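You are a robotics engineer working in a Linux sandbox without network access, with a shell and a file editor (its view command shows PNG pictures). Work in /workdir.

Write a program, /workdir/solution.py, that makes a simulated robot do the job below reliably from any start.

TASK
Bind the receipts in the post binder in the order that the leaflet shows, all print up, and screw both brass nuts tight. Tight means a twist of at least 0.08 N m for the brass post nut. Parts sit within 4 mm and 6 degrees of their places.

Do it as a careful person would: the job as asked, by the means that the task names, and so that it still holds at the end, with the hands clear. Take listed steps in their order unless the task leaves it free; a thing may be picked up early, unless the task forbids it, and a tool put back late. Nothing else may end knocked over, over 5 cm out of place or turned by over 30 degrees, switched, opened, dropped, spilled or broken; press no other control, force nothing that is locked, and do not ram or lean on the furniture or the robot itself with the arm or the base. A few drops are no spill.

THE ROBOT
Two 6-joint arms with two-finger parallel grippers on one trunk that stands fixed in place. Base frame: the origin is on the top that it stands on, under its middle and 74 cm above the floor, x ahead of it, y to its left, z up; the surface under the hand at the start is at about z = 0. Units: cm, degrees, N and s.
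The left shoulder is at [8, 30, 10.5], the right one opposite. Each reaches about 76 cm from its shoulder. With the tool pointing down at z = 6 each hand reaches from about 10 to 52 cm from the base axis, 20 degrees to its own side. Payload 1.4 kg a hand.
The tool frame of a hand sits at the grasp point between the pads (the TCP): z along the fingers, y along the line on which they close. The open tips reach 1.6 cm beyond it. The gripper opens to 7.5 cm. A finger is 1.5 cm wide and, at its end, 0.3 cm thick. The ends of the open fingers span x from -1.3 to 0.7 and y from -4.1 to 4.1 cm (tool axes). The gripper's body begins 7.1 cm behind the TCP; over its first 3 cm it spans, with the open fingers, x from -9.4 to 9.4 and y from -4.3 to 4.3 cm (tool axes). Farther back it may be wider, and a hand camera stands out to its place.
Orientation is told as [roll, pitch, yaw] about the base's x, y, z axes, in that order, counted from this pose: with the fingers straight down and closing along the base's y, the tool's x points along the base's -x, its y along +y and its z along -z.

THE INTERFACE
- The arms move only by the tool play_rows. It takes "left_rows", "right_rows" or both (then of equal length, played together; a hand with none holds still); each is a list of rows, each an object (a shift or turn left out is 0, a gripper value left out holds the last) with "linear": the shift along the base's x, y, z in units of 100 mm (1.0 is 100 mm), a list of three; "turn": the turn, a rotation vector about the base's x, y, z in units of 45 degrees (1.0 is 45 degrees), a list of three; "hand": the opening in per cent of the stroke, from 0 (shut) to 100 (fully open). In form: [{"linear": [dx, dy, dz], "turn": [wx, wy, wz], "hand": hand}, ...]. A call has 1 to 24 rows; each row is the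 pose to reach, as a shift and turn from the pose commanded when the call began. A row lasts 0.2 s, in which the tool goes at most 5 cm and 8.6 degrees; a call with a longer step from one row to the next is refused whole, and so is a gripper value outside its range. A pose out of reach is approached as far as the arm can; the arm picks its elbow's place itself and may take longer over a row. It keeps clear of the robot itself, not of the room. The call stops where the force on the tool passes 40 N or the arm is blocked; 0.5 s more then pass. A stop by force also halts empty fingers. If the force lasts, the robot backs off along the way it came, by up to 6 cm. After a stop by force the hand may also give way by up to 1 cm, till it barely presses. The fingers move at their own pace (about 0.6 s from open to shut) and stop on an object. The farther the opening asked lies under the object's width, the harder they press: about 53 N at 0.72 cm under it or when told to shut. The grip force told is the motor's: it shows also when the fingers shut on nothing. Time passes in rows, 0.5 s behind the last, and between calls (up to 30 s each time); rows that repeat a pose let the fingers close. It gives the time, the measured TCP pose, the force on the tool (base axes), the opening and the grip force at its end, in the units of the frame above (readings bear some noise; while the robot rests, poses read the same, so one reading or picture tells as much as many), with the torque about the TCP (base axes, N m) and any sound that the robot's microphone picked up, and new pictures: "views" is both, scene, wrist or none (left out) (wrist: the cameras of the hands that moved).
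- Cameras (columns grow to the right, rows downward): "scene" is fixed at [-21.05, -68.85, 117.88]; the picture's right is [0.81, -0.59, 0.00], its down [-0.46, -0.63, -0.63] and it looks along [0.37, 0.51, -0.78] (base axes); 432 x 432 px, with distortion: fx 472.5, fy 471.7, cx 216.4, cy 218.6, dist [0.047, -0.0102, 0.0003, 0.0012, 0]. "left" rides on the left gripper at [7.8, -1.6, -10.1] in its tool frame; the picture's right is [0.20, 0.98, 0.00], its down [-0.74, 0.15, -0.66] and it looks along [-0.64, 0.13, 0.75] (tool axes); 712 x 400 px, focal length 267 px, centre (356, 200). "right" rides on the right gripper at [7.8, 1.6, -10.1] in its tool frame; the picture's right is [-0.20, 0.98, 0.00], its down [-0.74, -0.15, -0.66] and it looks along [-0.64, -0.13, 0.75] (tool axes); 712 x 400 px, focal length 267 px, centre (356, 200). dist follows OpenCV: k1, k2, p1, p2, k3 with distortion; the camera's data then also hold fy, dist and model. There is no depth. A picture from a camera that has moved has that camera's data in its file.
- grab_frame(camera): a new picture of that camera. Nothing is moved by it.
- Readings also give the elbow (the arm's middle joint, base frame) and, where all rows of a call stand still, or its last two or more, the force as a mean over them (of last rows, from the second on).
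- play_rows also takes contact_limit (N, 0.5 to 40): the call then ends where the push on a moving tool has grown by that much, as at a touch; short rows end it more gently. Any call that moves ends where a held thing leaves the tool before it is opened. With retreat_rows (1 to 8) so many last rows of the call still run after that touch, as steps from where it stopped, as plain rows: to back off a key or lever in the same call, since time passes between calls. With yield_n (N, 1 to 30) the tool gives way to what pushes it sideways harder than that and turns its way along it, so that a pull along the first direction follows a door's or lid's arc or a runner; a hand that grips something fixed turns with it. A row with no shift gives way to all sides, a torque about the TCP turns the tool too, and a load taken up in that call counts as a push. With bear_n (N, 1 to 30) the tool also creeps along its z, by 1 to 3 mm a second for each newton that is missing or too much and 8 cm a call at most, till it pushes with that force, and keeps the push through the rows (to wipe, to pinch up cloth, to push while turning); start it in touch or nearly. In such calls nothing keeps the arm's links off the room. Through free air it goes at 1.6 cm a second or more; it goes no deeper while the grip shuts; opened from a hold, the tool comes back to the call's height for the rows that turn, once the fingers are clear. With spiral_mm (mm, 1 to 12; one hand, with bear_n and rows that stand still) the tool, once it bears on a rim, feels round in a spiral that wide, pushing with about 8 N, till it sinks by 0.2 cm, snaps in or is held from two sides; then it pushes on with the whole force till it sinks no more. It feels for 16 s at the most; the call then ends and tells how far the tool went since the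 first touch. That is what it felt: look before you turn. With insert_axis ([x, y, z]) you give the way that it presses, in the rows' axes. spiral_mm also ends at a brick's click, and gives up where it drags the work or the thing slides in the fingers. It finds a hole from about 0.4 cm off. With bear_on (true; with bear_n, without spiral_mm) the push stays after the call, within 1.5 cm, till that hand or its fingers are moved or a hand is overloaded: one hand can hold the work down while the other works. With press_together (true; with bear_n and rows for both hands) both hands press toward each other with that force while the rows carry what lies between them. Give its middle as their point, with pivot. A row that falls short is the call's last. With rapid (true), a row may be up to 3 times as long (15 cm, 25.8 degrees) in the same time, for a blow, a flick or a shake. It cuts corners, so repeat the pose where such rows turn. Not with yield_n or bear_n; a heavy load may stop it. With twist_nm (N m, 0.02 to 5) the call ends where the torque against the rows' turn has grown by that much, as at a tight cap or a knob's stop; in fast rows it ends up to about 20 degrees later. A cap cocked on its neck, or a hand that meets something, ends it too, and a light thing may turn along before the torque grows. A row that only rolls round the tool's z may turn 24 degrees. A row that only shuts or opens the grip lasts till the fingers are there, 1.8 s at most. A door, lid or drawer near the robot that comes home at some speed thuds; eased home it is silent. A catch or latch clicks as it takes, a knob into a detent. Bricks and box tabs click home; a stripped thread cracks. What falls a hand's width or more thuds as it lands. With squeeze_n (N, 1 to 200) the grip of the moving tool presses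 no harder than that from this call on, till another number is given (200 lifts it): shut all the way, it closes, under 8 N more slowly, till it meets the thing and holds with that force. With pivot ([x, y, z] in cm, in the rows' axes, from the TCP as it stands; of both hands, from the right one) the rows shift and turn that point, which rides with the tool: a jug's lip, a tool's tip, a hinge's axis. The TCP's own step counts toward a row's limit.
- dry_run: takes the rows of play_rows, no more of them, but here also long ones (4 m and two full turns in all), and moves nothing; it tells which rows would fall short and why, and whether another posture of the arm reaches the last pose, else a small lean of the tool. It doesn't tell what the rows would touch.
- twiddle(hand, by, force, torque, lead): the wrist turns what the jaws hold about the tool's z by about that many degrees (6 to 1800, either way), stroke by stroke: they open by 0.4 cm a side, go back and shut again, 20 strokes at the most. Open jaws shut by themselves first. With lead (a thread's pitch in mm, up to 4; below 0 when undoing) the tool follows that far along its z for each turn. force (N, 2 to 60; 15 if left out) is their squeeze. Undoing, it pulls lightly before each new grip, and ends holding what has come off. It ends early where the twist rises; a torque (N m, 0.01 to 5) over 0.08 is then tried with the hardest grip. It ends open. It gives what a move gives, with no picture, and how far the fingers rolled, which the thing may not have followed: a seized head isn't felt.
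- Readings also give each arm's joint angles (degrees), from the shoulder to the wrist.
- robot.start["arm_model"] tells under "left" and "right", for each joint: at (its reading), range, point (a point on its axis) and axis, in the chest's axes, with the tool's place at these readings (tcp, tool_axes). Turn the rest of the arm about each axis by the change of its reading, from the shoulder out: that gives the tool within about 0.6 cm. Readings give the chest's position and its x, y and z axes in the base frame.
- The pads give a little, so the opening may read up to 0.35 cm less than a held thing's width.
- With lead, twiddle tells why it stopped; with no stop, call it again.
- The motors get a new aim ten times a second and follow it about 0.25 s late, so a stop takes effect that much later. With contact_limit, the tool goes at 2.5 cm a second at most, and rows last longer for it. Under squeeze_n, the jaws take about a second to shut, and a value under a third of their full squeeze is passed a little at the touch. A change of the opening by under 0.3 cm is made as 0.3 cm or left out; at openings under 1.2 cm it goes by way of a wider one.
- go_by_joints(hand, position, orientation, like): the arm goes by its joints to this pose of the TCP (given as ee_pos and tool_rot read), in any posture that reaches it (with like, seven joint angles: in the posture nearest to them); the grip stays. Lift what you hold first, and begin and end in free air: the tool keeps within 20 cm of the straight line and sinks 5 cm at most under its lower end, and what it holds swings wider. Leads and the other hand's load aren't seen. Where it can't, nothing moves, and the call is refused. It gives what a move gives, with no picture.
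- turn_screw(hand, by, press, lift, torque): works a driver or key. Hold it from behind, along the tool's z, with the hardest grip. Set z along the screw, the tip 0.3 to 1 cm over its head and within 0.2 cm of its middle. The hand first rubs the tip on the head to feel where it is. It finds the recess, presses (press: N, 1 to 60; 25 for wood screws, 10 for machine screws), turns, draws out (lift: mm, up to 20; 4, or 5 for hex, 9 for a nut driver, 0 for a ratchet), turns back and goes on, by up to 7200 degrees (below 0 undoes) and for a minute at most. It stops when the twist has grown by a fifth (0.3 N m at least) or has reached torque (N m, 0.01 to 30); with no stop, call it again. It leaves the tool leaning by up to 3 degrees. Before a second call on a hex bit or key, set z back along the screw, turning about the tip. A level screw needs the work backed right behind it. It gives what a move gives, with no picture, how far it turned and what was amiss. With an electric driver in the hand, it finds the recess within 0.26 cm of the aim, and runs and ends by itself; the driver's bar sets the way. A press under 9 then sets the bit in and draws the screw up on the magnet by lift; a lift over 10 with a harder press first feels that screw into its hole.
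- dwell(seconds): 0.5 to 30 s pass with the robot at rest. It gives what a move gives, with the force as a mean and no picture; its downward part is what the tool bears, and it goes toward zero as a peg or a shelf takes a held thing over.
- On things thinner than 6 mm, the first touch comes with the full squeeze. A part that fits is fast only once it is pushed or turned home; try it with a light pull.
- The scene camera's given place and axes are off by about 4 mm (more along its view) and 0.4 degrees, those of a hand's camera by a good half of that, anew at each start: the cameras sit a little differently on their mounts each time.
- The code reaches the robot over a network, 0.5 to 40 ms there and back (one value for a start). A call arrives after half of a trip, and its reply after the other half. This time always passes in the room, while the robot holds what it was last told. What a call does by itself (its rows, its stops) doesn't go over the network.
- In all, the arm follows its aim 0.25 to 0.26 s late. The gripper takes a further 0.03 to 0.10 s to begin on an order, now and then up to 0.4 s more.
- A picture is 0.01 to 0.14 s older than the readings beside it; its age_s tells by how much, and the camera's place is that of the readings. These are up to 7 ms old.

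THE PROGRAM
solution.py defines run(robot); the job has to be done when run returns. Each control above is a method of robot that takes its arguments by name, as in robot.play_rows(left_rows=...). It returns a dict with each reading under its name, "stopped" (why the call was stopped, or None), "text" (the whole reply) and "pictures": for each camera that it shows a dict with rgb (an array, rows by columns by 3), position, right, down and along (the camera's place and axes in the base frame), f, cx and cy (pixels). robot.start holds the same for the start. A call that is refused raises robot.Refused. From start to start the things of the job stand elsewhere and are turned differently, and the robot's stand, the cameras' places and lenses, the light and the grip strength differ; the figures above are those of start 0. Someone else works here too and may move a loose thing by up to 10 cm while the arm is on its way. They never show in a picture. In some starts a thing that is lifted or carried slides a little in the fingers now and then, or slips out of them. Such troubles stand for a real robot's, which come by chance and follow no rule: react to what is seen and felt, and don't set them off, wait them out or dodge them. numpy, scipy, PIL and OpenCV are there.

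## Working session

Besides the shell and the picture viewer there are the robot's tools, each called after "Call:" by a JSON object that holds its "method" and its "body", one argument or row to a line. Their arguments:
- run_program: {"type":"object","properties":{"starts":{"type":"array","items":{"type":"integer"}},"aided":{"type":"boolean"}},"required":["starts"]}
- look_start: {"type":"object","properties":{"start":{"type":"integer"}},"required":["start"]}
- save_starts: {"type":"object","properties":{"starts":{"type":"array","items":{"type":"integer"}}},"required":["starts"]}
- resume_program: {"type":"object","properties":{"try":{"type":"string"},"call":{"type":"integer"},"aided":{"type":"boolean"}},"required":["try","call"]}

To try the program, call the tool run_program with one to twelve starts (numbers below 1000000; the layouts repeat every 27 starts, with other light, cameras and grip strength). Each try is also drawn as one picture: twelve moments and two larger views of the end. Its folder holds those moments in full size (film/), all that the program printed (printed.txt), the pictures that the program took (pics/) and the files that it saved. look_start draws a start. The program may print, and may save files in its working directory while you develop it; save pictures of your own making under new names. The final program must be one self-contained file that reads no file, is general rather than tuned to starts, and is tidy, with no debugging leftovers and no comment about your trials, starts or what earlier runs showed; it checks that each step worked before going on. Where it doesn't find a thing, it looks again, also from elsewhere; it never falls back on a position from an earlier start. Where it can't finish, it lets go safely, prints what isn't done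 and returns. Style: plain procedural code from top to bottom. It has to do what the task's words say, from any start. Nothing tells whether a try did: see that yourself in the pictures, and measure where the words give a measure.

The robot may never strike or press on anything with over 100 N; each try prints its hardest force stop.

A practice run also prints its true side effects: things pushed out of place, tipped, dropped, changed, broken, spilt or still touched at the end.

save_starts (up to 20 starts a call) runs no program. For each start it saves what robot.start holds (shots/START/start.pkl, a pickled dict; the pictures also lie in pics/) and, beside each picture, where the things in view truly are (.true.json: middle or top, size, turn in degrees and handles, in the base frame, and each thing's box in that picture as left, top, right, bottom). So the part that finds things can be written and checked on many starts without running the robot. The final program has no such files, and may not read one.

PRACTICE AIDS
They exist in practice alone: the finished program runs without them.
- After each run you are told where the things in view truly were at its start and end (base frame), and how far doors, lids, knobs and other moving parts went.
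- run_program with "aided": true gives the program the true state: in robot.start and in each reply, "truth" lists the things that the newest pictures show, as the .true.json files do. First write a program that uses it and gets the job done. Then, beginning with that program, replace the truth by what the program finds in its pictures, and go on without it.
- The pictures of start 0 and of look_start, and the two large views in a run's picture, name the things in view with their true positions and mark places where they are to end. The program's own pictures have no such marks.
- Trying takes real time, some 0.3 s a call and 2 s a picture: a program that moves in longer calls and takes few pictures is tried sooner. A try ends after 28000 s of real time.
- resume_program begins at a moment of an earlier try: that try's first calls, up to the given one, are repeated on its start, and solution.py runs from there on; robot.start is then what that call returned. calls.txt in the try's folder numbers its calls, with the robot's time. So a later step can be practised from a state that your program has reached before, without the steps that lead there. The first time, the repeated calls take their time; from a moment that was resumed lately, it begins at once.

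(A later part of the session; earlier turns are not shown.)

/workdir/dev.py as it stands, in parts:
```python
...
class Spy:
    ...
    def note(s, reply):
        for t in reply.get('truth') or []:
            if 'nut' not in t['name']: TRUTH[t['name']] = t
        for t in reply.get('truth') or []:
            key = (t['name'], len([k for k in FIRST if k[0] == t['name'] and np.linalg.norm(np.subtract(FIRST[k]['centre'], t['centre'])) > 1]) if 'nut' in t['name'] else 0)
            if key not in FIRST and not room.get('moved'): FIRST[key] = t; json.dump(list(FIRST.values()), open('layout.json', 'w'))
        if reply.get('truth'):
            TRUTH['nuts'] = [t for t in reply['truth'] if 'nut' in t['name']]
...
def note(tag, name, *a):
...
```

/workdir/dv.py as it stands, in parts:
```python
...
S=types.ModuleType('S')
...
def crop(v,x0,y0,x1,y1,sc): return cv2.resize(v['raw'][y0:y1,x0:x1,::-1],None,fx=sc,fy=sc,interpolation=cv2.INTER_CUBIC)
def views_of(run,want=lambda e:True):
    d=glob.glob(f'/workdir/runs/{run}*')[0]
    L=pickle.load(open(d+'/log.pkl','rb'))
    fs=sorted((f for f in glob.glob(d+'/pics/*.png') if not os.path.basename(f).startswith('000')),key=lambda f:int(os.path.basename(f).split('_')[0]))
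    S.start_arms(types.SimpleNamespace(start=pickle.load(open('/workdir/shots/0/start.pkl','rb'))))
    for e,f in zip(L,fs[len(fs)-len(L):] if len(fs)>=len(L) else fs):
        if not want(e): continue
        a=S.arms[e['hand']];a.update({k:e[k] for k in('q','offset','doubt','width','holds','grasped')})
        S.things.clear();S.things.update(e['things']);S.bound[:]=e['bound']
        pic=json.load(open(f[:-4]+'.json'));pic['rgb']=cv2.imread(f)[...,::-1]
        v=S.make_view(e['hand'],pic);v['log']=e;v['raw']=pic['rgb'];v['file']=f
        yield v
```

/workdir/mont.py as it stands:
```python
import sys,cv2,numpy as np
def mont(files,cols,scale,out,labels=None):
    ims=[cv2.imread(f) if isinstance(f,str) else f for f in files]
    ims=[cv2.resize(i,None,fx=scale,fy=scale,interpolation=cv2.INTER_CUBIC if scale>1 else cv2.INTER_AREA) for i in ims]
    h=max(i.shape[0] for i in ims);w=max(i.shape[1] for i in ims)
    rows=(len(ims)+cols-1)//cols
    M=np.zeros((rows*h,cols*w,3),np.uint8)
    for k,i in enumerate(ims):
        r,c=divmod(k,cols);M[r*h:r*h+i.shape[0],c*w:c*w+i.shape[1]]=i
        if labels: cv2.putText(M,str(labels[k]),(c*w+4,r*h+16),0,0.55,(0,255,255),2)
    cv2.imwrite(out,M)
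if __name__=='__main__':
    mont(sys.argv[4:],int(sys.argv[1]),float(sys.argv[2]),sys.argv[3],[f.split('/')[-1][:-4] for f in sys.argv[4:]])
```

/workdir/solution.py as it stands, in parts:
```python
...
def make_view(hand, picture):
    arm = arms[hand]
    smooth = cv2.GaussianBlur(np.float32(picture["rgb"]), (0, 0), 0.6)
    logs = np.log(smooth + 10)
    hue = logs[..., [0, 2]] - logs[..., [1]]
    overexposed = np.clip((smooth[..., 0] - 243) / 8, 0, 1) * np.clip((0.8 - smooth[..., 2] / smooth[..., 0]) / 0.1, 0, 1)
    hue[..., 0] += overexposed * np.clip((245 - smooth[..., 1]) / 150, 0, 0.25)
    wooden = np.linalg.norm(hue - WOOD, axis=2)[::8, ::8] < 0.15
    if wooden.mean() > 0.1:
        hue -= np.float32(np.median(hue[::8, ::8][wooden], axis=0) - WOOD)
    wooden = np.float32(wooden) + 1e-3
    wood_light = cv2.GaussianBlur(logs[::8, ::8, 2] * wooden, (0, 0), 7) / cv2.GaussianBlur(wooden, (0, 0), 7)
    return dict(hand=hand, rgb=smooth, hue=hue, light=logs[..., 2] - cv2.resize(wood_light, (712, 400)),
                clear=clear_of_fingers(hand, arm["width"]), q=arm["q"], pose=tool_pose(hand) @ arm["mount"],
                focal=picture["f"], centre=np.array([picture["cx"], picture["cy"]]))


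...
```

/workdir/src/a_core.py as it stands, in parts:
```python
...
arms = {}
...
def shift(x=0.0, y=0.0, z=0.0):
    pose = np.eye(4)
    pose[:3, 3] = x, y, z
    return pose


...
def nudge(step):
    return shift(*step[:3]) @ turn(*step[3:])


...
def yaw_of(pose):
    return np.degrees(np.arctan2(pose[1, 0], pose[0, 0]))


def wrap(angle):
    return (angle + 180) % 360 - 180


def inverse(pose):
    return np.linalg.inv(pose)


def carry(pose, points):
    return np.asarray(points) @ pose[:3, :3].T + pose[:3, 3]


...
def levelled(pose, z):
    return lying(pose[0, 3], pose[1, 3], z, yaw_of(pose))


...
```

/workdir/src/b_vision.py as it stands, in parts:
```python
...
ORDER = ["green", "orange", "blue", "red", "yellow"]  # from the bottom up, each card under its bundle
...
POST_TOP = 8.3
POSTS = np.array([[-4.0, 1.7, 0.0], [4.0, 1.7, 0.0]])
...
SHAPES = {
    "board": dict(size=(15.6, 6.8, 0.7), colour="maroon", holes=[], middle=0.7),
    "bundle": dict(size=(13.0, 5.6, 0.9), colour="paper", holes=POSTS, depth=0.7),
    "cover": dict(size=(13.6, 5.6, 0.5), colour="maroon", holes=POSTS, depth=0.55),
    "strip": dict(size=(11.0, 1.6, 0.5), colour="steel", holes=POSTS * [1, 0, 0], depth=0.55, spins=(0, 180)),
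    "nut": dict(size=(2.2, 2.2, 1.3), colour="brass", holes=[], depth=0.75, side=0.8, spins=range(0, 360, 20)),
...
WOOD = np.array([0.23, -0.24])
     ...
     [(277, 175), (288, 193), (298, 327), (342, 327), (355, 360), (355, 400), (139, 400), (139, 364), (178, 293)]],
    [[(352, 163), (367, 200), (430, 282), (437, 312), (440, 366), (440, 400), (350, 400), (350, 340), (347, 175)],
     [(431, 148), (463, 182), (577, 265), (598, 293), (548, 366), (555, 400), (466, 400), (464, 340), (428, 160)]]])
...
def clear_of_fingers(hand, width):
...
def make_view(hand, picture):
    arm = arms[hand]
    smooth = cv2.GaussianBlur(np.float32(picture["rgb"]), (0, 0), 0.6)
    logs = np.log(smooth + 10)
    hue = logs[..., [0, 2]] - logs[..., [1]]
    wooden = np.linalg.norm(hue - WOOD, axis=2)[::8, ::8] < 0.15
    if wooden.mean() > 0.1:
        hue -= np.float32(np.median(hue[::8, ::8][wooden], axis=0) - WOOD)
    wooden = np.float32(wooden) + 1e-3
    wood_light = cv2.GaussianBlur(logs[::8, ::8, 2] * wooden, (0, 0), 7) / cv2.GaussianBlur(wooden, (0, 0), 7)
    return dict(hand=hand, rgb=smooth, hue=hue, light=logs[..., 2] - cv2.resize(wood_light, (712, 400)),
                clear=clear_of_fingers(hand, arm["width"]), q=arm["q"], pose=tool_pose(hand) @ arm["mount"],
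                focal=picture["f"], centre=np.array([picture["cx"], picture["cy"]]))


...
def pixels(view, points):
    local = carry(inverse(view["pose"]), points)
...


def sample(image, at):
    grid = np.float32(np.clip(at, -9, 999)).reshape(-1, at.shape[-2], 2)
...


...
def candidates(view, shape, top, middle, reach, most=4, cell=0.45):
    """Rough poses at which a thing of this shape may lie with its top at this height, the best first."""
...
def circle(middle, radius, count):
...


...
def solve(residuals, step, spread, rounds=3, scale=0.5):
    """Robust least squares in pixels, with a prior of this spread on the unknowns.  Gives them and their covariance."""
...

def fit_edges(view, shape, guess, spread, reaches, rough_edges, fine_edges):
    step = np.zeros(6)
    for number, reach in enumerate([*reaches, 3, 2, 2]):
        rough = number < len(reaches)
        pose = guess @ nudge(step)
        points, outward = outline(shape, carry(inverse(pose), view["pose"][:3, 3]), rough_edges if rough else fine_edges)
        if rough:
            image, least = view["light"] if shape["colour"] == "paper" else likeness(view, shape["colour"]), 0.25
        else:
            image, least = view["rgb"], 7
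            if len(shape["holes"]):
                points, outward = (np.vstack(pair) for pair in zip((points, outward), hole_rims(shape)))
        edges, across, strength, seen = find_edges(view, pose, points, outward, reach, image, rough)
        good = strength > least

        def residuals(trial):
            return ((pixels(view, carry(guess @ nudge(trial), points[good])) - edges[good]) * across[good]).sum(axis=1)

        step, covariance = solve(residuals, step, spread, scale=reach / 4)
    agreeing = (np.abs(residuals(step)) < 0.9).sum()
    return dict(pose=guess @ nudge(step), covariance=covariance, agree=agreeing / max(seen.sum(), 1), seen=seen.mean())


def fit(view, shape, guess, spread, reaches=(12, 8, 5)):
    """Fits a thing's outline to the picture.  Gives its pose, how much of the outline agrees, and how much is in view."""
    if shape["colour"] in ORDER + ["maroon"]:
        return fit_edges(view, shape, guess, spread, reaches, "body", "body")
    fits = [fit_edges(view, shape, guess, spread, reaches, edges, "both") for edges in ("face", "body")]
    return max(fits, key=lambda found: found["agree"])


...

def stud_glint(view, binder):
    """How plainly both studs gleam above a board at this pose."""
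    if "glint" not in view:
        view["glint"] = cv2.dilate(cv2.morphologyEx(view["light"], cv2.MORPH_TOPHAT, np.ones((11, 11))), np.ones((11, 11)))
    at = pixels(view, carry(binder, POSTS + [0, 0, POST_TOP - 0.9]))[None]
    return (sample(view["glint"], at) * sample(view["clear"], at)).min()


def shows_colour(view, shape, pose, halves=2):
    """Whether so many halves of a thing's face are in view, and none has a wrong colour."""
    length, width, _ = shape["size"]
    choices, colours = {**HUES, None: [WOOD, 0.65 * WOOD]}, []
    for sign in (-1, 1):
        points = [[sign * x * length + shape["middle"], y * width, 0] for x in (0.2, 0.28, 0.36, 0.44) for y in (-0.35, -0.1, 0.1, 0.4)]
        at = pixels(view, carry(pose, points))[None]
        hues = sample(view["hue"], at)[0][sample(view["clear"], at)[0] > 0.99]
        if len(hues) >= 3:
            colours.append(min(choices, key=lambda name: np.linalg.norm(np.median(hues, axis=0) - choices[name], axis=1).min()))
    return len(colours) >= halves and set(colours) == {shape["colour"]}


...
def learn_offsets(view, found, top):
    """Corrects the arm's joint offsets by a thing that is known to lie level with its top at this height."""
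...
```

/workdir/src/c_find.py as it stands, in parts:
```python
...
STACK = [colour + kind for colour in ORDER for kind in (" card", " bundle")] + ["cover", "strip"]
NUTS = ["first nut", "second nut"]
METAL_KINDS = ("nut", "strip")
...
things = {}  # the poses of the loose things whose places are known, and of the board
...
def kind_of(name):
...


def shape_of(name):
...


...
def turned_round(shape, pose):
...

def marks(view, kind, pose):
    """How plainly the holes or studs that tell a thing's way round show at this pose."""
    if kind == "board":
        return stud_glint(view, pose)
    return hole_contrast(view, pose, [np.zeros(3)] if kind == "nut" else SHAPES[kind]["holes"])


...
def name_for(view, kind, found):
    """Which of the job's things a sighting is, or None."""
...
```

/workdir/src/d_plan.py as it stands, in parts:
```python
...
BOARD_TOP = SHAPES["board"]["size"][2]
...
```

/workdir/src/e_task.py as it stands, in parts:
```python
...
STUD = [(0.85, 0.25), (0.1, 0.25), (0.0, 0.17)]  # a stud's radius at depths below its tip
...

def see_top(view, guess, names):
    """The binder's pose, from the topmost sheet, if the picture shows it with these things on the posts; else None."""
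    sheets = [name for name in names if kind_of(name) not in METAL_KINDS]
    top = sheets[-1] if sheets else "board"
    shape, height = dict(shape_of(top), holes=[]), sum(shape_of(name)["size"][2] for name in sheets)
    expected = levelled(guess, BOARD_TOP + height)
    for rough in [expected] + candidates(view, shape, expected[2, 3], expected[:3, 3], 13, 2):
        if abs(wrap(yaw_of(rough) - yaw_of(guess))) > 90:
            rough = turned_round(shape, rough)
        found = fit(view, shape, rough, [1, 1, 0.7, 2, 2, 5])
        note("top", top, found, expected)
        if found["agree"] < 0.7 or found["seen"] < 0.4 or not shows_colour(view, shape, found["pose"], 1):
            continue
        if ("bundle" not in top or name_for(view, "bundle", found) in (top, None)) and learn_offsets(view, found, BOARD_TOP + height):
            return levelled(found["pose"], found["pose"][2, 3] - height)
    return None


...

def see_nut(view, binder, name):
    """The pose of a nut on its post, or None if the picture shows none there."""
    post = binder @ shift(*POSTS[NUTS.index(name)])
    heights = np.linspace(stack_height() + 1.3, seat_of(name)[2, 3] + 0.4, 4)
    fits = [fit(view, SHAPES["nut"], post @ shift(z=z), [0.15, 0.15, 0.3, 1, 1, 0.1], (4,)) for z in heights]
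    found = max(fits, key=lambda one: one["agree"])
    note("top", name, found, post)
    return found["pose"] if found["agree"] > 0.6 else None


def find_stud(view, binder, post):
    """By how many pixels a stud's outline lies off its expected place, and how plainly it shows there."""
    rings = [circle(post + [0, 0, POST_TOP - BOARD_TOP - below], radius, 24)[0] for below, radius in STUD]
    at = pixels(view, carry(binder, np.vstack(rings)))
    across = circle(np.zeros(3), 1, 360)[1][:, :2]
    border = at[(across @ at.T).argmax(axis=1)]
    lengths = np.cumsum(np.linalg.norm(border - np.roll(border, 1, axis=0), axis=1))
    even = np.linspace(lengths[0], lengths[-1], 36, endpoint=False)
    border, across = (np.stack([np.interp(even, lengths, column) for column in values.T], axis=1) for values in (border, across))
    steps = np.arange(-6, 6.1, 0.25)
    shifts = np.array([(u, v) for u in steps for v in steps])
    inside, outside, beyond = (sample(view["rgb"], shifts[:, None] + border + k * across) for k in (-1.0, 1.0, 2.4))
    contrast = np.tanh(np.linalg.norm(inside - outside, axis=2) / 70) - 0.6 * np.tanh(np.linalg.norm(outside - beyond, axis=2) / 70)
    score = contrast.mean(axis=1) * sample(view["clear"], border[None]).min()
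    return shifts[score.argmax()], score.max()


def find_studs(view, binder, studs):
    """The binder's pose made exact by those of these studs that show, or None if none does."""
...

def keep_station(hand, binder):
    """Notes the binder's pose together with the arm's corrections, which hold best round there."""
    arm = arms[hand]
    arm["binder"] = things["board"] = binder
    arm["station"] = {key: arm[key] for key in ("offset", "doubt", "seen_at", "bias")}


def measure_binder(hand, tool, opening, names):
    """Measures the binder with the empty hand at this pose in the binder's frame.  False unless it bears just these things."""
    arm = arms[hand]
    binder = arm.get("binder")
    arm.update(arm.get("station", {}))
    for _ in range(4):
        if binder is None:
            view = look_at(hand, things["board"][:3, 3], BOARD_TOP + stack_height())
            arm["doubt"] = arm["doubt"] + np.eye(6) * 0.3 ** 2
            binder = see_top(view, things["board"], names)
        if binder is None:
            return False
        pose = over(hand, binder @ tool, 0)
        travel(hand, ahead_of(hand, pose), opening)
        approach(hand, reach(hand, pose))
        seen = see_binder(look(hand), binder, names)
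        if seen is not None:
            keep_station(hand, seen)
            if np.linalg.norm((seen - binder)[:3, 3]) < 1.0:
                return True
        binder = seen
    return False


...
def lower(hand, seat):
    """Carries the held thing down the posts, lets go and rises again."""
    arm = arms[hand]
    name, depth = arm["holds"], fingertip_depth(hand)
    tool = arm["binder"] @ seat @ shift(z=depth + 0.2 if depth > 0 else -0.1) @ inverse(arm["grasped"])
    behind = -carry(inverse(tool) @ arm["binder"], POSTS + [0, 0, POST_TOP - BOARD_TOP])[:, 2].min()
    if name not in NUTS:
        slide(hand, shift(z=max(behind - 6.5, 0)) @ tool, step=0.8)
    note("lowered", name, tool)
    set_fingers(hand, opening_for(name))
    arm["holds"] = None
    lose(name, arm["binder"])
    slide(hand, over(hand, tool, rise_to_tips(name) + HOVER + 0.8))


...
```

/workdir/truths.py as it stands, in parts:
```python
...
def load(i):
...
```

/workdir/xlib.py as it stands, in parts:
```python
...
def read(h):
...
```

View /workdir/v/a.png

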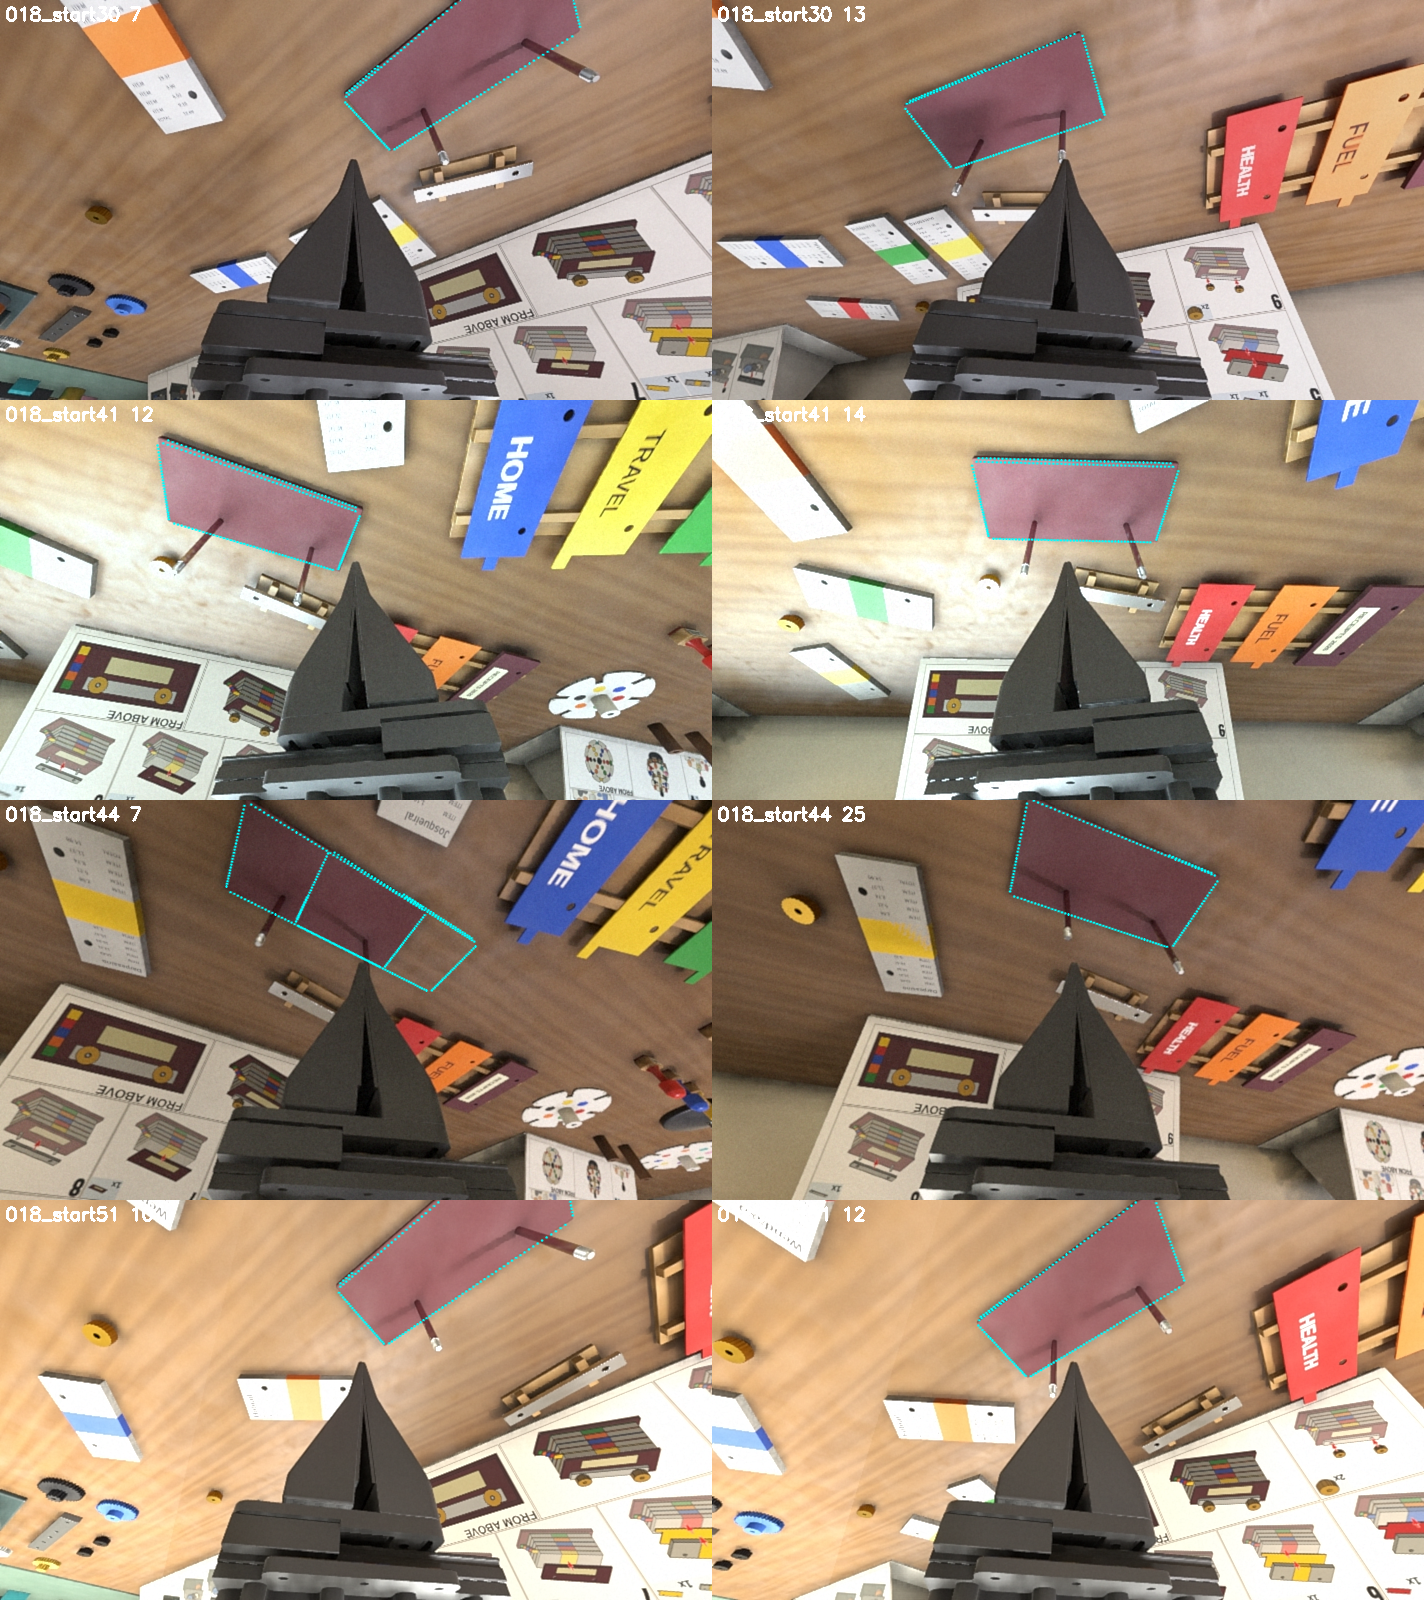

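```bash
cd /workdir; python3 - <<'E'
s=open('src/b_vision.py').read()
s=s.replace('''    wooden = np.linalg.norm(hue - WOOD''','''    overexposed = np.clip((smooth[..., 0] - 243) / 8, 0, 1) * np.clip((0.8 - smooth[..., 2] / smooth[..., 0]) / 0.1, 0, 1)
    hue[..., 0] += overexposed * np.clip((245 - smooth[..., 1]) / 150, 0, 0.25)
    wooden = np.linalg.norm(hue - WOOD''')
open('src/b_vision.py','w').write(s)
E
cat > t29.py <<'E'
from dv import *
G={}
for d in sorted(glob.glob('runs/01[789]*')):
    if not os.path.exists(d+'/log.pkl'): continue
    L=pickle.load(open(d+'/log.pkl','rb'))
    fs=sorted((f for f in glob.glob(d+'/pics/*.png') if not os.path.basename(f).startswith('000')),key=lambda f:int(os.path.basename(f).split('_')[0]))
    for e,f in zip(L,fs[len(fs)-len(L):]):
        w=e['width'];k=0 if w<.3 else 1.5 if abs(w-1.5)<.2 else 4 if abs(w-4)<.15 else 5.45 if abs(w-5.45)<.15 else 7.5 if w>7.3 else 2 if abs(w-2.05)<.2 else None
        if k is not None: G.setdefault(k,[]).append((f,e['hand'],w))
ims=[]
for k in sorted(G):
    A=[cv2.imread(f)[:,::(1 if h=='right' else -1)] for f,h,w in G[k][::max(len(G[k])//24,1)]];print(k,len(G[k]),np.mean([w for f,h,w in G[k]]))
    im=np.uint8(255*(np.mean(A,0)/255)**.6)[120:400,120:620];im=cv2.resize(im,None,fx=1.5,fy=1.5)
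    c=S.clear_of_fingers('right',k)[120:400,120:620];c=cv2.resize(c,None,fx=1.5,fy=1.5)
    im[cv2.Canny(np.uint8(c*255),50,100)>0]=(0,255,255)
    for x in range(150,620,50): cv2.putText(im,str(x),(int((x-120)*1.5),10),0,.35,(0,0,255));cv2.line(im,(int((x-120)*1.5),0),(int((x-120)*1.5),6),(0,0,255))
    ims.append(im)
mont(ims,2,1,'v/a.png')
E
python3 t29.py
```

```text
0 917 0.0
1.5 19 1.48578947368421
2 2 1.93
4 29 3.99448275862069
5.45 401 5.48640897755611
7.5 240 7.487208333333332
```

View /workdir/v/a.png

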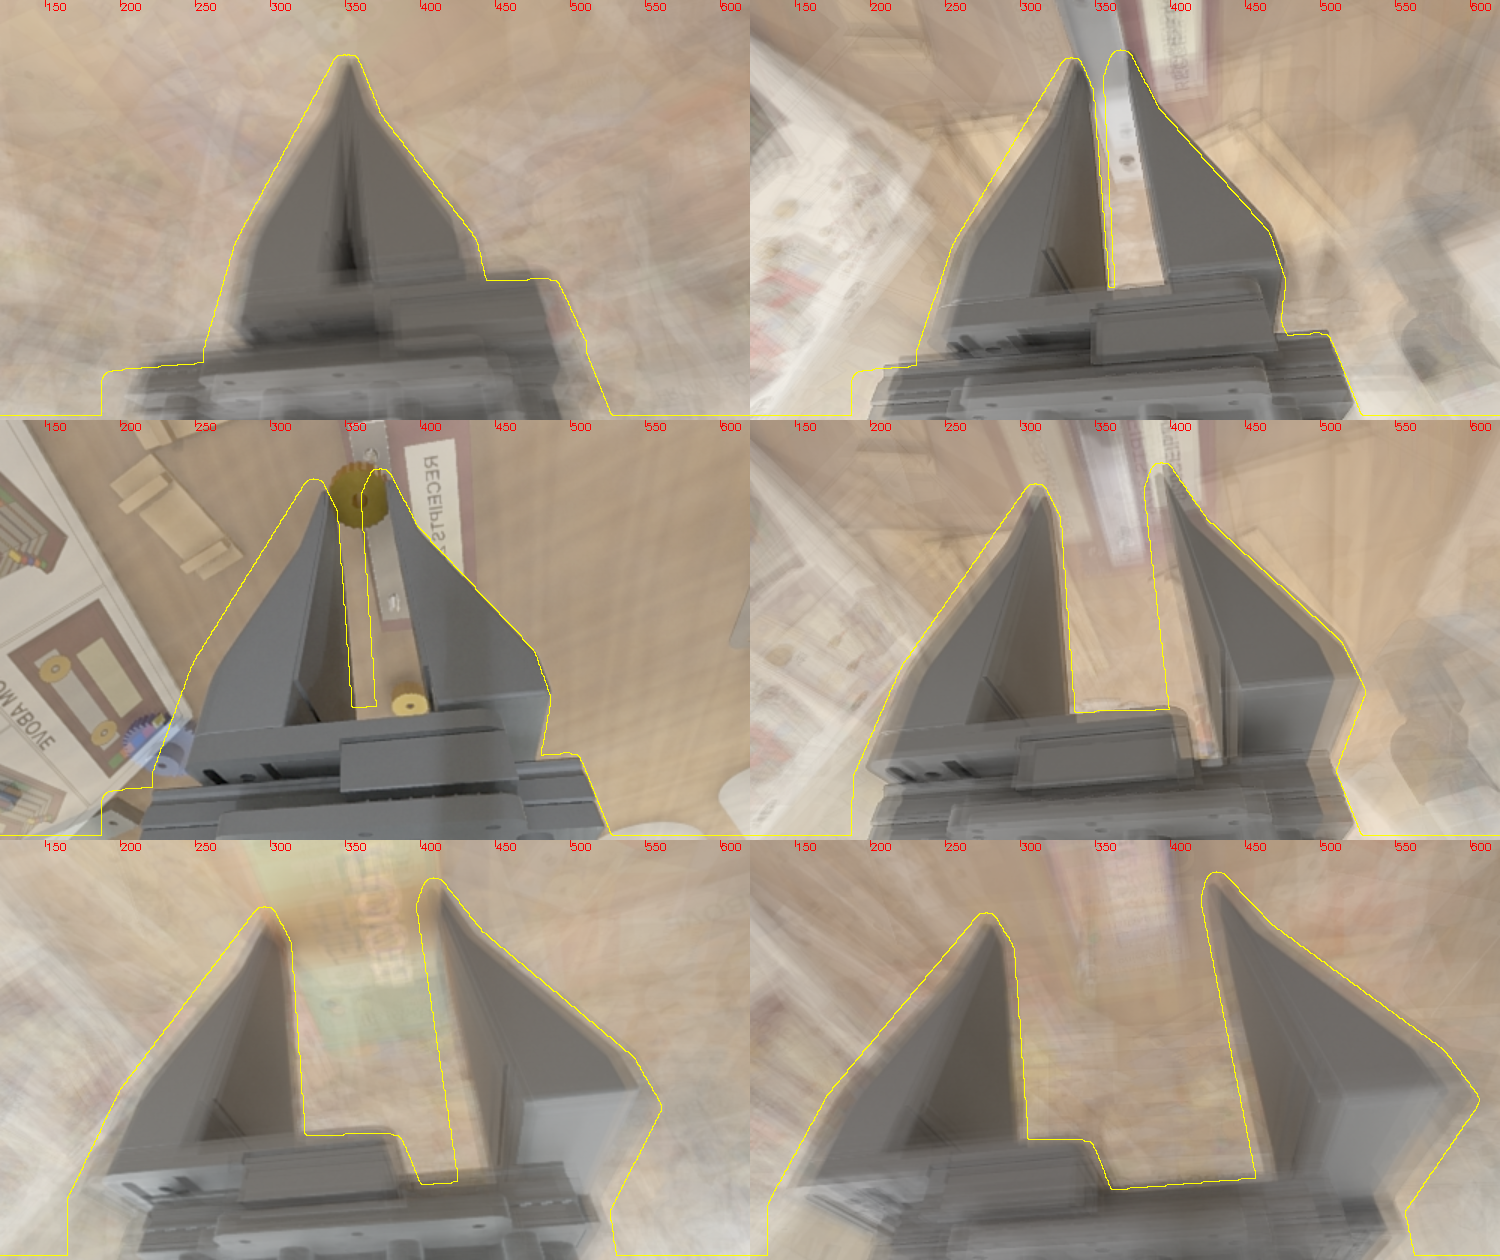

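```bash
cd /workdir; python3 - <<'E'
s=open('src/b_vision.py').read()
s=s.replace("[[(352, 163), (367, 200), (430, 282), (437, 312), (440, 366), (440, 400), (350, 400), (350, 340), (347, 175)],","[[(356, 163), (369, 200), (432, 282), (438, 312), (440, 366), (440, 400), (380, 400), (379, 340), (356, 175)],")
s=s.replace('''def fit_edges(view, shape, guess, spread, reaches, rough_edges, fine_edges):
    step = np.zeros(6)
''','''def fit_edges(view, shape, guess, spread, reaches, anchors, rough_edges, fine_edges):
    step = np.zeros(6)
''')
s=s.replace('''            return ((pixels(view, carry(guess @ nudge(trial), points[good])) - edges[good]) * across[good]).sum(axis=1)

        step, covariance = solve(residuals, step, spread, scale=reach / 4)
    agreeing = (np.abs(residuals(step)) < 0.9).sum()
''','''            moved = guess @ nudge(trial)
            misses = [pixels(view, carry(moved, point)) - at for point, at in anchors]
            return np.hstack([((pixels(view, carry(moved, points[good])) - edges[good]) * across[good]).sum(axis=1), *misses * 6])

        step, covariance = solve(residuals, step, spread, scale=reach / 4)
    agreeing = (np.abs(residuals(step)[:good.sum()]) < 0.9).sum()
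''')
s=s.replace('''def fit(view, shape, guess, spread, reaches=(12, 8, 5)):
    """Fits a thing's outline to the picture.  Gives its pose, how much of the outline agrees, and how much is in view."""
    if shape["colour"] in ORDER + ["maroon"]:
        return fit_edges(view, shape, guess, spread, reaches, "body", "body")
    fits = [fit_edges(view, shape, guess, spread, reaches, edges, "both") for edges in ("face", "body")]
    return max(fits, key=lambda found: found["agree"])
''','''def fit(view, shape, guess, spread, reaches=(12, 8, 5), anchors=()):
    """Fits a thing's outline to the picture, along with any points of it whose pixels are known.

    Gives its pose, how much of the outline agrees, and how much is in view.  Its sides may or may not look like its face.
    """
    plain = [("body", "body" if shape["colour"] in ORDER + ["maroon"] else "both")]
    styles = plain if shape["colour"] in ORDER else plain + [("face", "both")]
    return max((fit_edges(view, shape, guess, spread, reaches, anchors, *style) for style in styles), key=lambda found: found["agree"])
''')
a=s.index('def stud_glint');b=s.index('def shows_colour')
s=s[:a]+'''def post_contrast(view, binder):
    """How plainly thin lines show where the posts of a board at this pose would be."""
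    if "lines" not in view:
        green = np.log(view["rgb"][..., 1] + 10)
        lines = np.maximum(*(cv2.morphologyEx(green, kind, np.ones((19, 19))) for kind in (cv2.MORPH_TOPHAT, cv2.MORPH_BLACKHAT)))
        view["lines"] = cv2.dilate(lines, np.ones((11, 11)))
    at = pixels(view, carry(binder, [post + [0, 0, z] for post in POSTS for z in (4, 5, 6, 7)]))[None]
    contrasts = sample(view["lines"], at)[sample(view["clear"], at) > 0.99]
    return np.percentile(contrasts, 30) if len(contrasts) > 3 else 0.0


'''+s[b:]
open('src/b_vision.py','w').write(s)
s=open('src/c_find.py').read()
s=s.replace('stud_glint','post_contrast').replace("holes or studs that tell","holes or posts that tell")
open('src/c_find.py','w').write(s)
E
python3 t28.py board 018_start{27,29,30,32,38,41,44,51} 017_start{0,2,5,11,23,24} 2>&1 | cut -c1-130
```

```text
018_start27 [32.5, 2.4, 4.1] -90.0
   7 [32.07  2.09  0.71] [ 3.61  4.15 92.28] ag 0.89 seen 0.85 marks 0.09 0.79 True 
018_start29 [32.5, -12.6, 4.1] -90.0
   10 [ 32.99 -13.94   0.37] [-0.18  4.24 88.27] ag 0.94 seen 0.87 marks 0.14 0.87 True 
018_start30 [32.5, 7.4, 4.1] -90.0
   7 [32.24  6.17  0.75] [ 1.33 -1.95 90.01] ag 0.85 seen 0.75 marks 0.09 0.91 True 
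018_start32 [32.5, 27.4, 4.1] -90.0
   7 [31.07 26.55  0.76] [ 0.78 -2.   89.03] ag 0.90 seen 0.83 marks 0.04 0.84 True 
018_start38 [32.5, 37.4, 4.1] -90.0
   7 [32.22 36.99  0.6 ] [-0.25 -0.56 92.53] ag 0.97 seen 1.00 marks 0.04 0.88 True 
018_start41 [32.5, -22.6, 4.1] -90.0
   12 [ 33.97 -23.     0.67] [ 1.12  0.35 90.58] ag 0.97 seen 0.97 marks 0.07 1.04 True 
018_start44 [32.5, 37.4, 4.1] -90.0
   7 [32.13 35.91  0.29] [-0.07  0.52 89.92] ag 0.92 seen 0.96 marks 0.13 0.91 True 
   7 [32.05 42.03  0.42] [-0.85  0.88 89.63] ag 0.46 seen 0.97 marks 0.14 0.11 False 
   25 [31.67 36.13  0.17] [ 2.05  0.8  90.  ] ag 0.89 seen 0.98 marks 0.10 0.92 True 
018_start51 [32.5, 7.4, 4.1] -90.0
   10 [30.42  6.04  0.94] [ 1.07  1.73 90.94] ag 0.95 seen 0.68 marks 0.05 0.84 True 
Traceback (most recent call last):
  File "/workdir/t28.py", line 5, in <module>
    d=glob.glob(f'runs/{run}*')[0];T=json.load(open(d+'/layout.json'));t=[t for t in T if nm(t)==name][0];k=0
                                               ~~~~^^^^^^^^^^^^^^^^^^
FileNotFoundError: [Errno 2] No such file or directory: 'runs/017_start0/layout.json'
```

```bash
cd /workdir; python3 - <<'E'
s=open('src/e_task.py').read()
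a=s.index('def see_top');b=s.index('def see_nut')
s=s[:a]+'''def behind(view, shape, pose):
    """The view without the part that a thing at this pose hides."""
    length, width, height = shape["size"]
    corners = [(x * (length / 2 + 0.3), y * (width / 2 + 0.3), z) for x in (-1, 1) for y in (-1, 1) for z in (0.2, -height)]
    border = cv2.convexHull(np.int32(np.clip(pixels(view, carry(pose, corners)), -999, 1999)))
    return dict(view, clear=cv2.fillConvexPoly(view["clear"].copy(), border, 0))


def see_top(view, guess, names):
    """The binder's pose and the studs that show, if the picture shows the topmost sheet of these things on the posts; else None."""
    sheets = [name for name in names if kind_of(name) not in METAL_KINDS]
    top = sheets[-1] if sheets else "board"
    shape, height = dict(shape_of(top), holes=[]), sum(shape_of(name)["size"][2] for name in sheets)
    expected, spread = levelled(guess, BOARD_TOP + height), [1, 1, 0.6, 2, 2, 5]
    for rough in [expected] + candidates(view, shape, expected[2, 3], expected[:3, 3], 13, 2):
        if abs(wrap(yaw_of(rough) - yaw_of(guess))) > 90:
            rough = turned_round(shape, rough)
        open_view = behind(view, SHAPES["strip"], rough @ shift(0, 1.7, 0.5)) if "strip" in names else view
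        found = fit(open_view, shape, rough, spread)
        if found["agree"] < 0.55 or not shows_colour(open_view, shape, found["pose"], 1):
            note("top", top, found, expected)
            continue
        studs = find_studs(view, found["pose"] @ shift(z=-height), names)
        found = fit(open_view, shape, rough, spread, anchors=[(middle - [0, 0, height], at) for middle, at in studs])
        note("top", top, found, expected)
        if found["agree"] < 0.7 or found["seen"] < 0.3 or "bundle" in top and name_for(view, "bundle", found) not in (top, None):
            continue
        if learn_offsets(view, found, BOARD_TOP + height):
            return levelled(found["pose"], found["pose"][2, 3] - height), studs
    return None, []


def see_binder(view, guess, names):
    """The binder's exact pose, if the picture shows it with these things on the posts; else None."""
    binder, studs = see_top(view, guess, names)
    if binder is None or not studs and NUTS[1] not in names:
        return None
    if studs:
        middles, seen = map(np.array, zip(*studs))
        step = solve(lambda trial: 2 * (pixels(view, carry(binder @ nudge(trial), middles)) - seen).ravel(), np.zeros(6),
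                     [0.2, 0.2, 0.1, 0.01, 0.01, 1.0 if len(studs) == 2 else 0.2], scale=5)[0]
        note("studs", "", (seen - pixels(view, carry(binder, middles))).ravel(), step[[0, 1, 2, 5]])
        binder = binder @ nudge(step)
    if "strip" in names:
        expected = binder @ shift(0, 1.7, sum(shape_of(name)["size"][2] for name in STACK))
        found = fit(view, dict(SHAPES["strip"], holes=[]), expected, [0.1, 0.1, 0.1, 1, 1, 1], (3,))
        note("top", "strip", found, expected)
        if found["agree"] < 0.4 or names[-1] in NUTS and see_nut(view, binder, names[-1]) is None:
            return None
    return binder


'''+s[b:]
a=s.index('def find_stud(');b=s.index('def keep_station')
s=s[:a]+'''def find_studs(view, binder, names):
    """For each stud that is bare with these things on the posts and that shows: its middle in the binder's frame, and its pixel."""
    steps = np.arange(-12, 12.1, 0.25)
    shifts, studs = np.array([(u, v) for u in steps for v in steps]), []
    for tip in [post + [0, 0, POST_TOP - BOARD_TOP] for post, nut in zip(POSTS, NUTS) if nut not in names]:
        at = pixels(view, carry(binder, np.vstack([circle(tip - [0, 0, below], radius, 24)[0] for below, radius in STUD])))
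        across = circle(np.zeros(3), 1, 360)[1][:, :2]
        border = at[(across @ at.T).argmax(axis=1)]
        lengths = np.cumsum(np.linalg.norm(border - np.roll(border, 1, axis=0), axis=1))
        even = np.linspace(lengths[0], lengths[-1], 36, endpoint=False)
        border, across = (np.stack([np.interp(even, lengths, column) for column in values.T], axis=1) for values in (border, across))
        inside, outside, beyond = (sample(view["rgb"], shifts[:, None] + border + k * across) for k in (-1.0, 1.0, 2.4))
        contrast = np.tanh(np.linalg.norm(inside - outside, axis=2) / 70) - 0.6 * np.tanh(np.linalg.norm(outside - beyond, axis=2) / 70)
        score = (contrast * sample(view["clear"], shifts[:, None] + border)).mean(axis=1) - 0.01 * np.linalg.norm(shifts, axis=1)
        note("stud", "", shifts[score.argmax()], score.max())
        if score.max() > 0.33:
            middle = tip - [0, 0, 0.4]
            studs.append((middle, pixels(view, carry(binder, middle)) + shifts[score.argmax()]))
    return studs


'''+s[b:]
s=s.replace('''            binder = see_top(view, things["board"], names)
''','''            binder = see_top(view, things["board"], names)[0]
''')
s=s.replace("    behind = -carry(inverse(tool)","    depth_of_posts = -carry(inverse(tool)").replace("max(behind - 6.5, 0)","max(depth_of_posts - 6.5, 0)")
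open('src/e_task.py','w').write(s)
E
cat > t30.py <<'E'
from dv import *
# replay binder measurements; argv: runs
R=[];out=[]
S.note=lambda tag,name,*a: out.append((tag,name,a))
for run in sys.argv[1:]:
    for v in views_of(run,lambda e:e['tag'] in('measure_binder','bind')):
        e=v['log'];names=list(e['bound'])
        if e['tag']=='bind': names=(S.STACK+S.NUTS)[:len(names)+1]
        guess=e['binder'] if e['binder'] is not None else e['things']['board'];out.clear();o=e['offset'].copy();t=time.time()
        b=S.see_binder(v,guess,names);sc=[float(a[1]) for tg,n,a in out if tg=='stud'][-2:];st=[a for tg,n,a in out if tg=='studs'];tp=[(round(a[0]['agree'],2),round(a[0]['seen'],2)) for tg,n,a in out if tg=='top']
        m=np.abs(st[0][0]).max() if st else 9;R.append((b is not None,m,len(st[0][0])//2 if st else 0,time.time()-t))
        if b is None or m>2.2 or len(st[0][0])<4 or 'strip' in names: print(run[-2:],e['n'],e['tag'][:4],names[-1:],b is not None,np.array(tp).ravel(),np.array(sc),st[0][0] if st else '',S.arms[v['hand']]['offset']-o,flush=True)
R=np.array(R);print(len(R),R[:,0].mean(),np.percentile(R[:,1],[50,75,90]),R[:,3].mean())
E
python3 t30.py 018_start{27,29,30,32,38,41,44,51} | cut -c1-190 | tail -60
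```

```text
27 224 meas ['blue bundle'] True [0.8  0.95] [0.43 0.62] [-1.21  5.72 -0.36  0.53] [ 0.   -0.11  0.26  0.35 -0.18 -0.21]
27 294 bind ['red bundle'] True [0.92 0.93] [0.42 0.55] [-1.57  8.02 -0.88 -7.35] [ 0.   -0.03  0.15  0.4  -0.24  0.  ]
27 308 meas ['red bundle'] True [0.95 0.99] [0.4  0.54] [-0.75  1.75 -0.52 -9.82] [ 0.   -0.05  0.03  0.07 -0.15  0.06]
27 468 bind ['strip'] False [0.93 0.35 0.9  0.71] []  [0. 0. 0. 0. 0. 0.]
27 474 meas ['cover'] False [0.89 0.78 0.48 0.68] []  [0. 0. 0. 0. 0. 0.]
27 479 meas ['cover'] False [0.94 0.82 0.94 0.82 0.14 0.54] []  [0. 0. 0. 0. 0. 0.]
27 484 meas ['cover'] False [0.92 0.82 0.92 0.82 0.17 0.58] []  [0. 0. 0. 0. 0. 0.]
27 489 meas ['cover'] False [0.94 0.82 0.94 0.82 0.71 0.54] []  [0. 0. 0. 0. 0. 0.]
27 519 meas ['cover'] False [0.74 0.66 0.66 0.75 0.34 0.54] [0.25 0.21]  [0. 0. 0. 0. 0. 0.]
27 524 meas ['cover'] False [0.78 0.84 0.77 0.84 0.15 0.56] []  [0. 0. 0. 0. 0. 0.]
27 530 meas ['cover'] False [0.9  0.75 0.91 0.75] []  [0. 0. 0. 0. 0. 0.]
27 605 meas ['cover'] False [0.88 0.75 0.88 0.75] []  [0. 0. 0. 0. 0. 0.]
27 680 meas ['cover'] False [0.91 0.75 0.91 0.75] []  [0. 0. 0. 0. 0. 0.]
29 135 meas ['green bundle'] False [0.71 0.57] [0.17 0.05]  [-0.    0.37 -0.18 -0.34 -0.14 -0.09]
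29 322 bind ['red bundle'] True [1. 1.] [0.59 0.48] [0.29 2.3  0.04 1.21] [ 0.    0.19 -0.25 -0.05 -0.04 -0.08]
29 378 bind ['yellow bundle'] True [0.88 0.92] [0.52 0.58] [-0.1  -5.52  1.19  2.89] [0.   0.   0.02 0.06 0.04 0.  ]
29 462 bind ['strip'] True [0.93 0.35 0.84 1.  ] [0.36 0.65] [ 1.22 -0.24  0.83  1.6 ] [ 0.   -0.04 -0.03  0.11 -0.16  1.09]
29 465 meas ['cover'] False [0.7  0.74 0.23 0.69] []  [0. 0. 0. 0. 0. 0.]
29 477 meas ['cover'] False [0.69 0.74 0.2  0.63] []  [0. 0. 0. 0. 0. 0.]
29 489 meas ['cover'] False [0.73 0.75 0.26 0.68] []  [0. 0. 0. 0. 0. 0.]
29 501 meas ['cover'] False [0.7  0.75 0.28 0.69 0.14 0.6 ] []  [0. 0. 0. 0. 0. 0.]
29 513 meas ['cover'] False [0.7  0.75 0.3  0.68 0.15 0.68] []  [0. 0. 0. 0. 0. 0.]
30 151 meas ['green bundle'] False [0.94 0.94 0.24 0.68 0.21 0.73] []  [0. 0. 0. 0. 0. 0.]
30 225 meas ['green bundle'] False [0.94 0.95 0.39 0.57 0.23 0.74] []  [0. 0. 0. 0. 0. 0.]
30 308 bind ['blue card'] True [0.98 0.91] [0.54 0.56] [-0.4   2.59 -0.21 -0.09] [ 0.    0.02  0.03  0.1  -0.06  0.02]
30 343 meas ['blue bundle'] True [0.94 0.99] [0.5  0.49] [-2.26  0.94 -0.61 -1.  ] [ 0.    0.03 -0.1   0.21 -0.19  0.11]
32 53 meas [] True [0.7  0.81 0.7  0.81] [0.11 0.66] [-0.58 -0.08] [ 0.    0.18 -0.15  0.9  -0.47 -0.06]
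32 161 meas [] True [0.43 1.   0.92 0.74] [0.47 0.56] [  1.98 -12.95   0.37   0.51] [0.   0.53 0.03 1.4  0.61 0.21]
32 169 meas [] True [0.78 0.83] [0.11 0.56] [-0.13 -0.11] [ 0.   -0.18 -0.12  0.61  0.03  0.03]
38 180 bind ['orange card'] False [0.69 0.85 0.69 0.85 0.8  0.54] [0.   0.21]  [ 0.    0.07  0.24 -0.03 -0.3   0.06]
38 183 meas ['orange card'] False [0.69 0.96 0.69 0.96 0.77 0.57] [0.  0.2]  [ 0.   -0.09  0.14 -0.01 -0.09 -0.  ]
38 320 bind ['blue bundle'] True [0.98 1.  ] [0.53 0.49] [ 1.26  0.17 -0.23 -8.04] [-0.    0.34 -0.32 -0.1   0.12  0.18]
38 366 bind ['red bundle'] True [1. 1.] [0.54 0.46] [ 0.28 -1.09  3.03 -0.12] [-0.   -0.15  0.22 -0.13  0.27  0.95]
38 410 meas ['red bundle'] True [0.96 0.95] [0.35 0.44] [-1.91  4.04  0.47  0.65] [ 0.   -0.2   0.49 -0.4   0.43 -0.26]
38 613 meas ['yellow bundle'] True [0.96 0.94] [0.53 0.47] [-1.85  6.68 -0.13  2.46] [ 0.    0.07  0.04 -0.04  0.27 -0.04]
38 674 bind ['strip'] True [0.96 0.53 0.99 1.  ] [0.56 0.67] [ 1.3  -3.84  0.26  0.89] [ 0.   -0.25  0.46  0.28  0.72 -0.17]
38 677 meas ['cover'] False [0.94 0.88 0.76 0.83] [0.17 0.31]  [ 0.   -0.11  0.07  0.42 -0.17  0.05]
38 682 meas ['cover'] False [0.95 0.87 0.72 0.87 0.57 0.64] [0.18 0.36]  [0. 0. 0. 0. 0. 0.]
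38 687 meas ['cover'] False [0.97 0.84 0.72 0.82] [0.21 0.29]  [-0.    0.07 -0.05  0.66 -0.41  0.03]
38 692 meas ['cover'] False [0.99 0.84 0.77 0.82] [0.17 0.31]  [-0.    0.07 -0.02  0.7  -0.29 -0.02]
38 695 meas ['strip'] True [0.94 0.4  0.74 1.  ] [0.59 0.43] [ 0.22  2.62  0.05 -0.6 ] [ 0.   -0.64  0.72  0.52 -0.02  0.01]
38 700 meas ['strip'] False [0.91 0.42 0.76 0.65] []  [0. 0. 0. 0. 0. 0.]
38 705 meas ['strip'] False [0.85 0.72 0.55 0.66] []  [0. 0. 0. 0. 0. 0.]
38 710 meas ['strip'] False [0.77 0.75 0.71 0.66] []  [0. 0. 0. 0. 0. 0.]
38 716 meas ['strip'] True [0.94 0.37 0.82 0.96] [0.52 0.56] [ 1.52 -0.35 -0.16  0.52] [ 0.    0.05 -0.01 -0.13  0.37 -0.8 ]
38 721 meas ['strip'] False [0.7  0.35 0.42 0.41] []  [0. 0. 0. 0. 0. 0.]
38 728 meas ['strip'] True [1.   0.43 0.96 1.  ] [0.5  0.44] [-0.32  0.23 -0.11 -3.38] [ 0.    0.17  0.01  0.63  0.47 -0.48]
38 747 bind ['first nut'] True [1.   0.43 0.85 1.   0.89 1.  ] [0.57] [ 0.1  -0.01] [ 0.   -0.18  0.32 -0.14  0.06  0.06]
41 78 meas [] True [0.98 0.81] [0.4  0.66] [-1.53 -0.93 -1.14  2.37] [ 0.    0.56 -0.75  1.8  -0.61 -0.09]
44 137 bind ['green bundle'] False [0.83 1.   0.81 1.   0.83 1.  ] [0.49 0.31]  [0. 0. 0. 0. 0. 0.]
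44 189 bind ['orange bundle'] True [0.95 0.92] [0.65 0.47] [-0.18  0.15  0.21  4.  ] [ 0.    0.04  0.04  0.22 -0.03 -0.1 ]
44 193 meas ['orange bundle'] True [0.94 1.  ] [0.51 0.61] [ 2.44 -0.6  -0.04 -1.25] [ 0.   -0.2  -0.34  0.22  1.55 -0.06]
51 323 meas ['blue bundle'] True [0.94 0.96] [0.54 0.53] [0.08 2.2  0.27 0.32] [ 0.   -0.07  0.13  0.13  0.06  0.05]
51 387 bind ['red bundle'] True [0.97 0.88] [0.45 0.48] [ 0.31  4.95  3.67 -2.15] [ 0.    0.1  -0.07  0.02  0.14  0.36]
169 0.8284023668639053 [1.29 2.62 9.  ] 0.35207176208496094
```

```bash
cd /workdir; cat > t31.py <<'E'
from dv import *
# stud crops: args run:n
out=[];S.note=lambda tag,name,*a: out.append((tag,name,a));ims=[]
for arg in sys.argv[1:]:
    run,n=arg.split(':');run=run if '_' in run else '018_start'+run
    for v in views_of(run,lambda e:e['n']==int(n)):
        e=v['log'];names=list(e['bound'])
        if e['tag']=='bind': names=(S.STACK+S.NUTS)[:len(names)+1]
        guess=e['binder'] if e['binder'] is not None else e['things']['board'];out.clear()
        b,studs=S.see_top(v,guess,names);b=guess if b is None else b
        for post in S.POSTS:
            tip=post+[0,0,7.6];u=np.int32(np.clip(S.pixels(v,S.carry(b,tip-[0,0,.4])),24,[688,376]));o=u-24;im=crop(v,*o,*(u+24),4)
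            for m,at in studs:
                if m[0]==post[0]: cv2.drawMarker(im,tuple(np.int32((at-o+.5)*4)),(0,0,255),0,9)
            cv2.drawMarker(im,tuple(np.int32((S.pixels(v,S.carry(b,tip-[0,0,.4]))-o+.5)*4)),(0,255,0),1,7)
            cv2.putText(im,arg[-7:],(2,12),0,.4,(255,0,0));ims.append(im)
mont(ims,8,1,'v/a.png')
E
python3 t31.py 27:224 27:294 27:308 29:135 29:378 32:53 32:161 38:180 38:320 38:366 38:410 38:613 38:674 38:728 44:137 44:189 44:193 51:387 41:78 30:308
```

```text
(no output)
```

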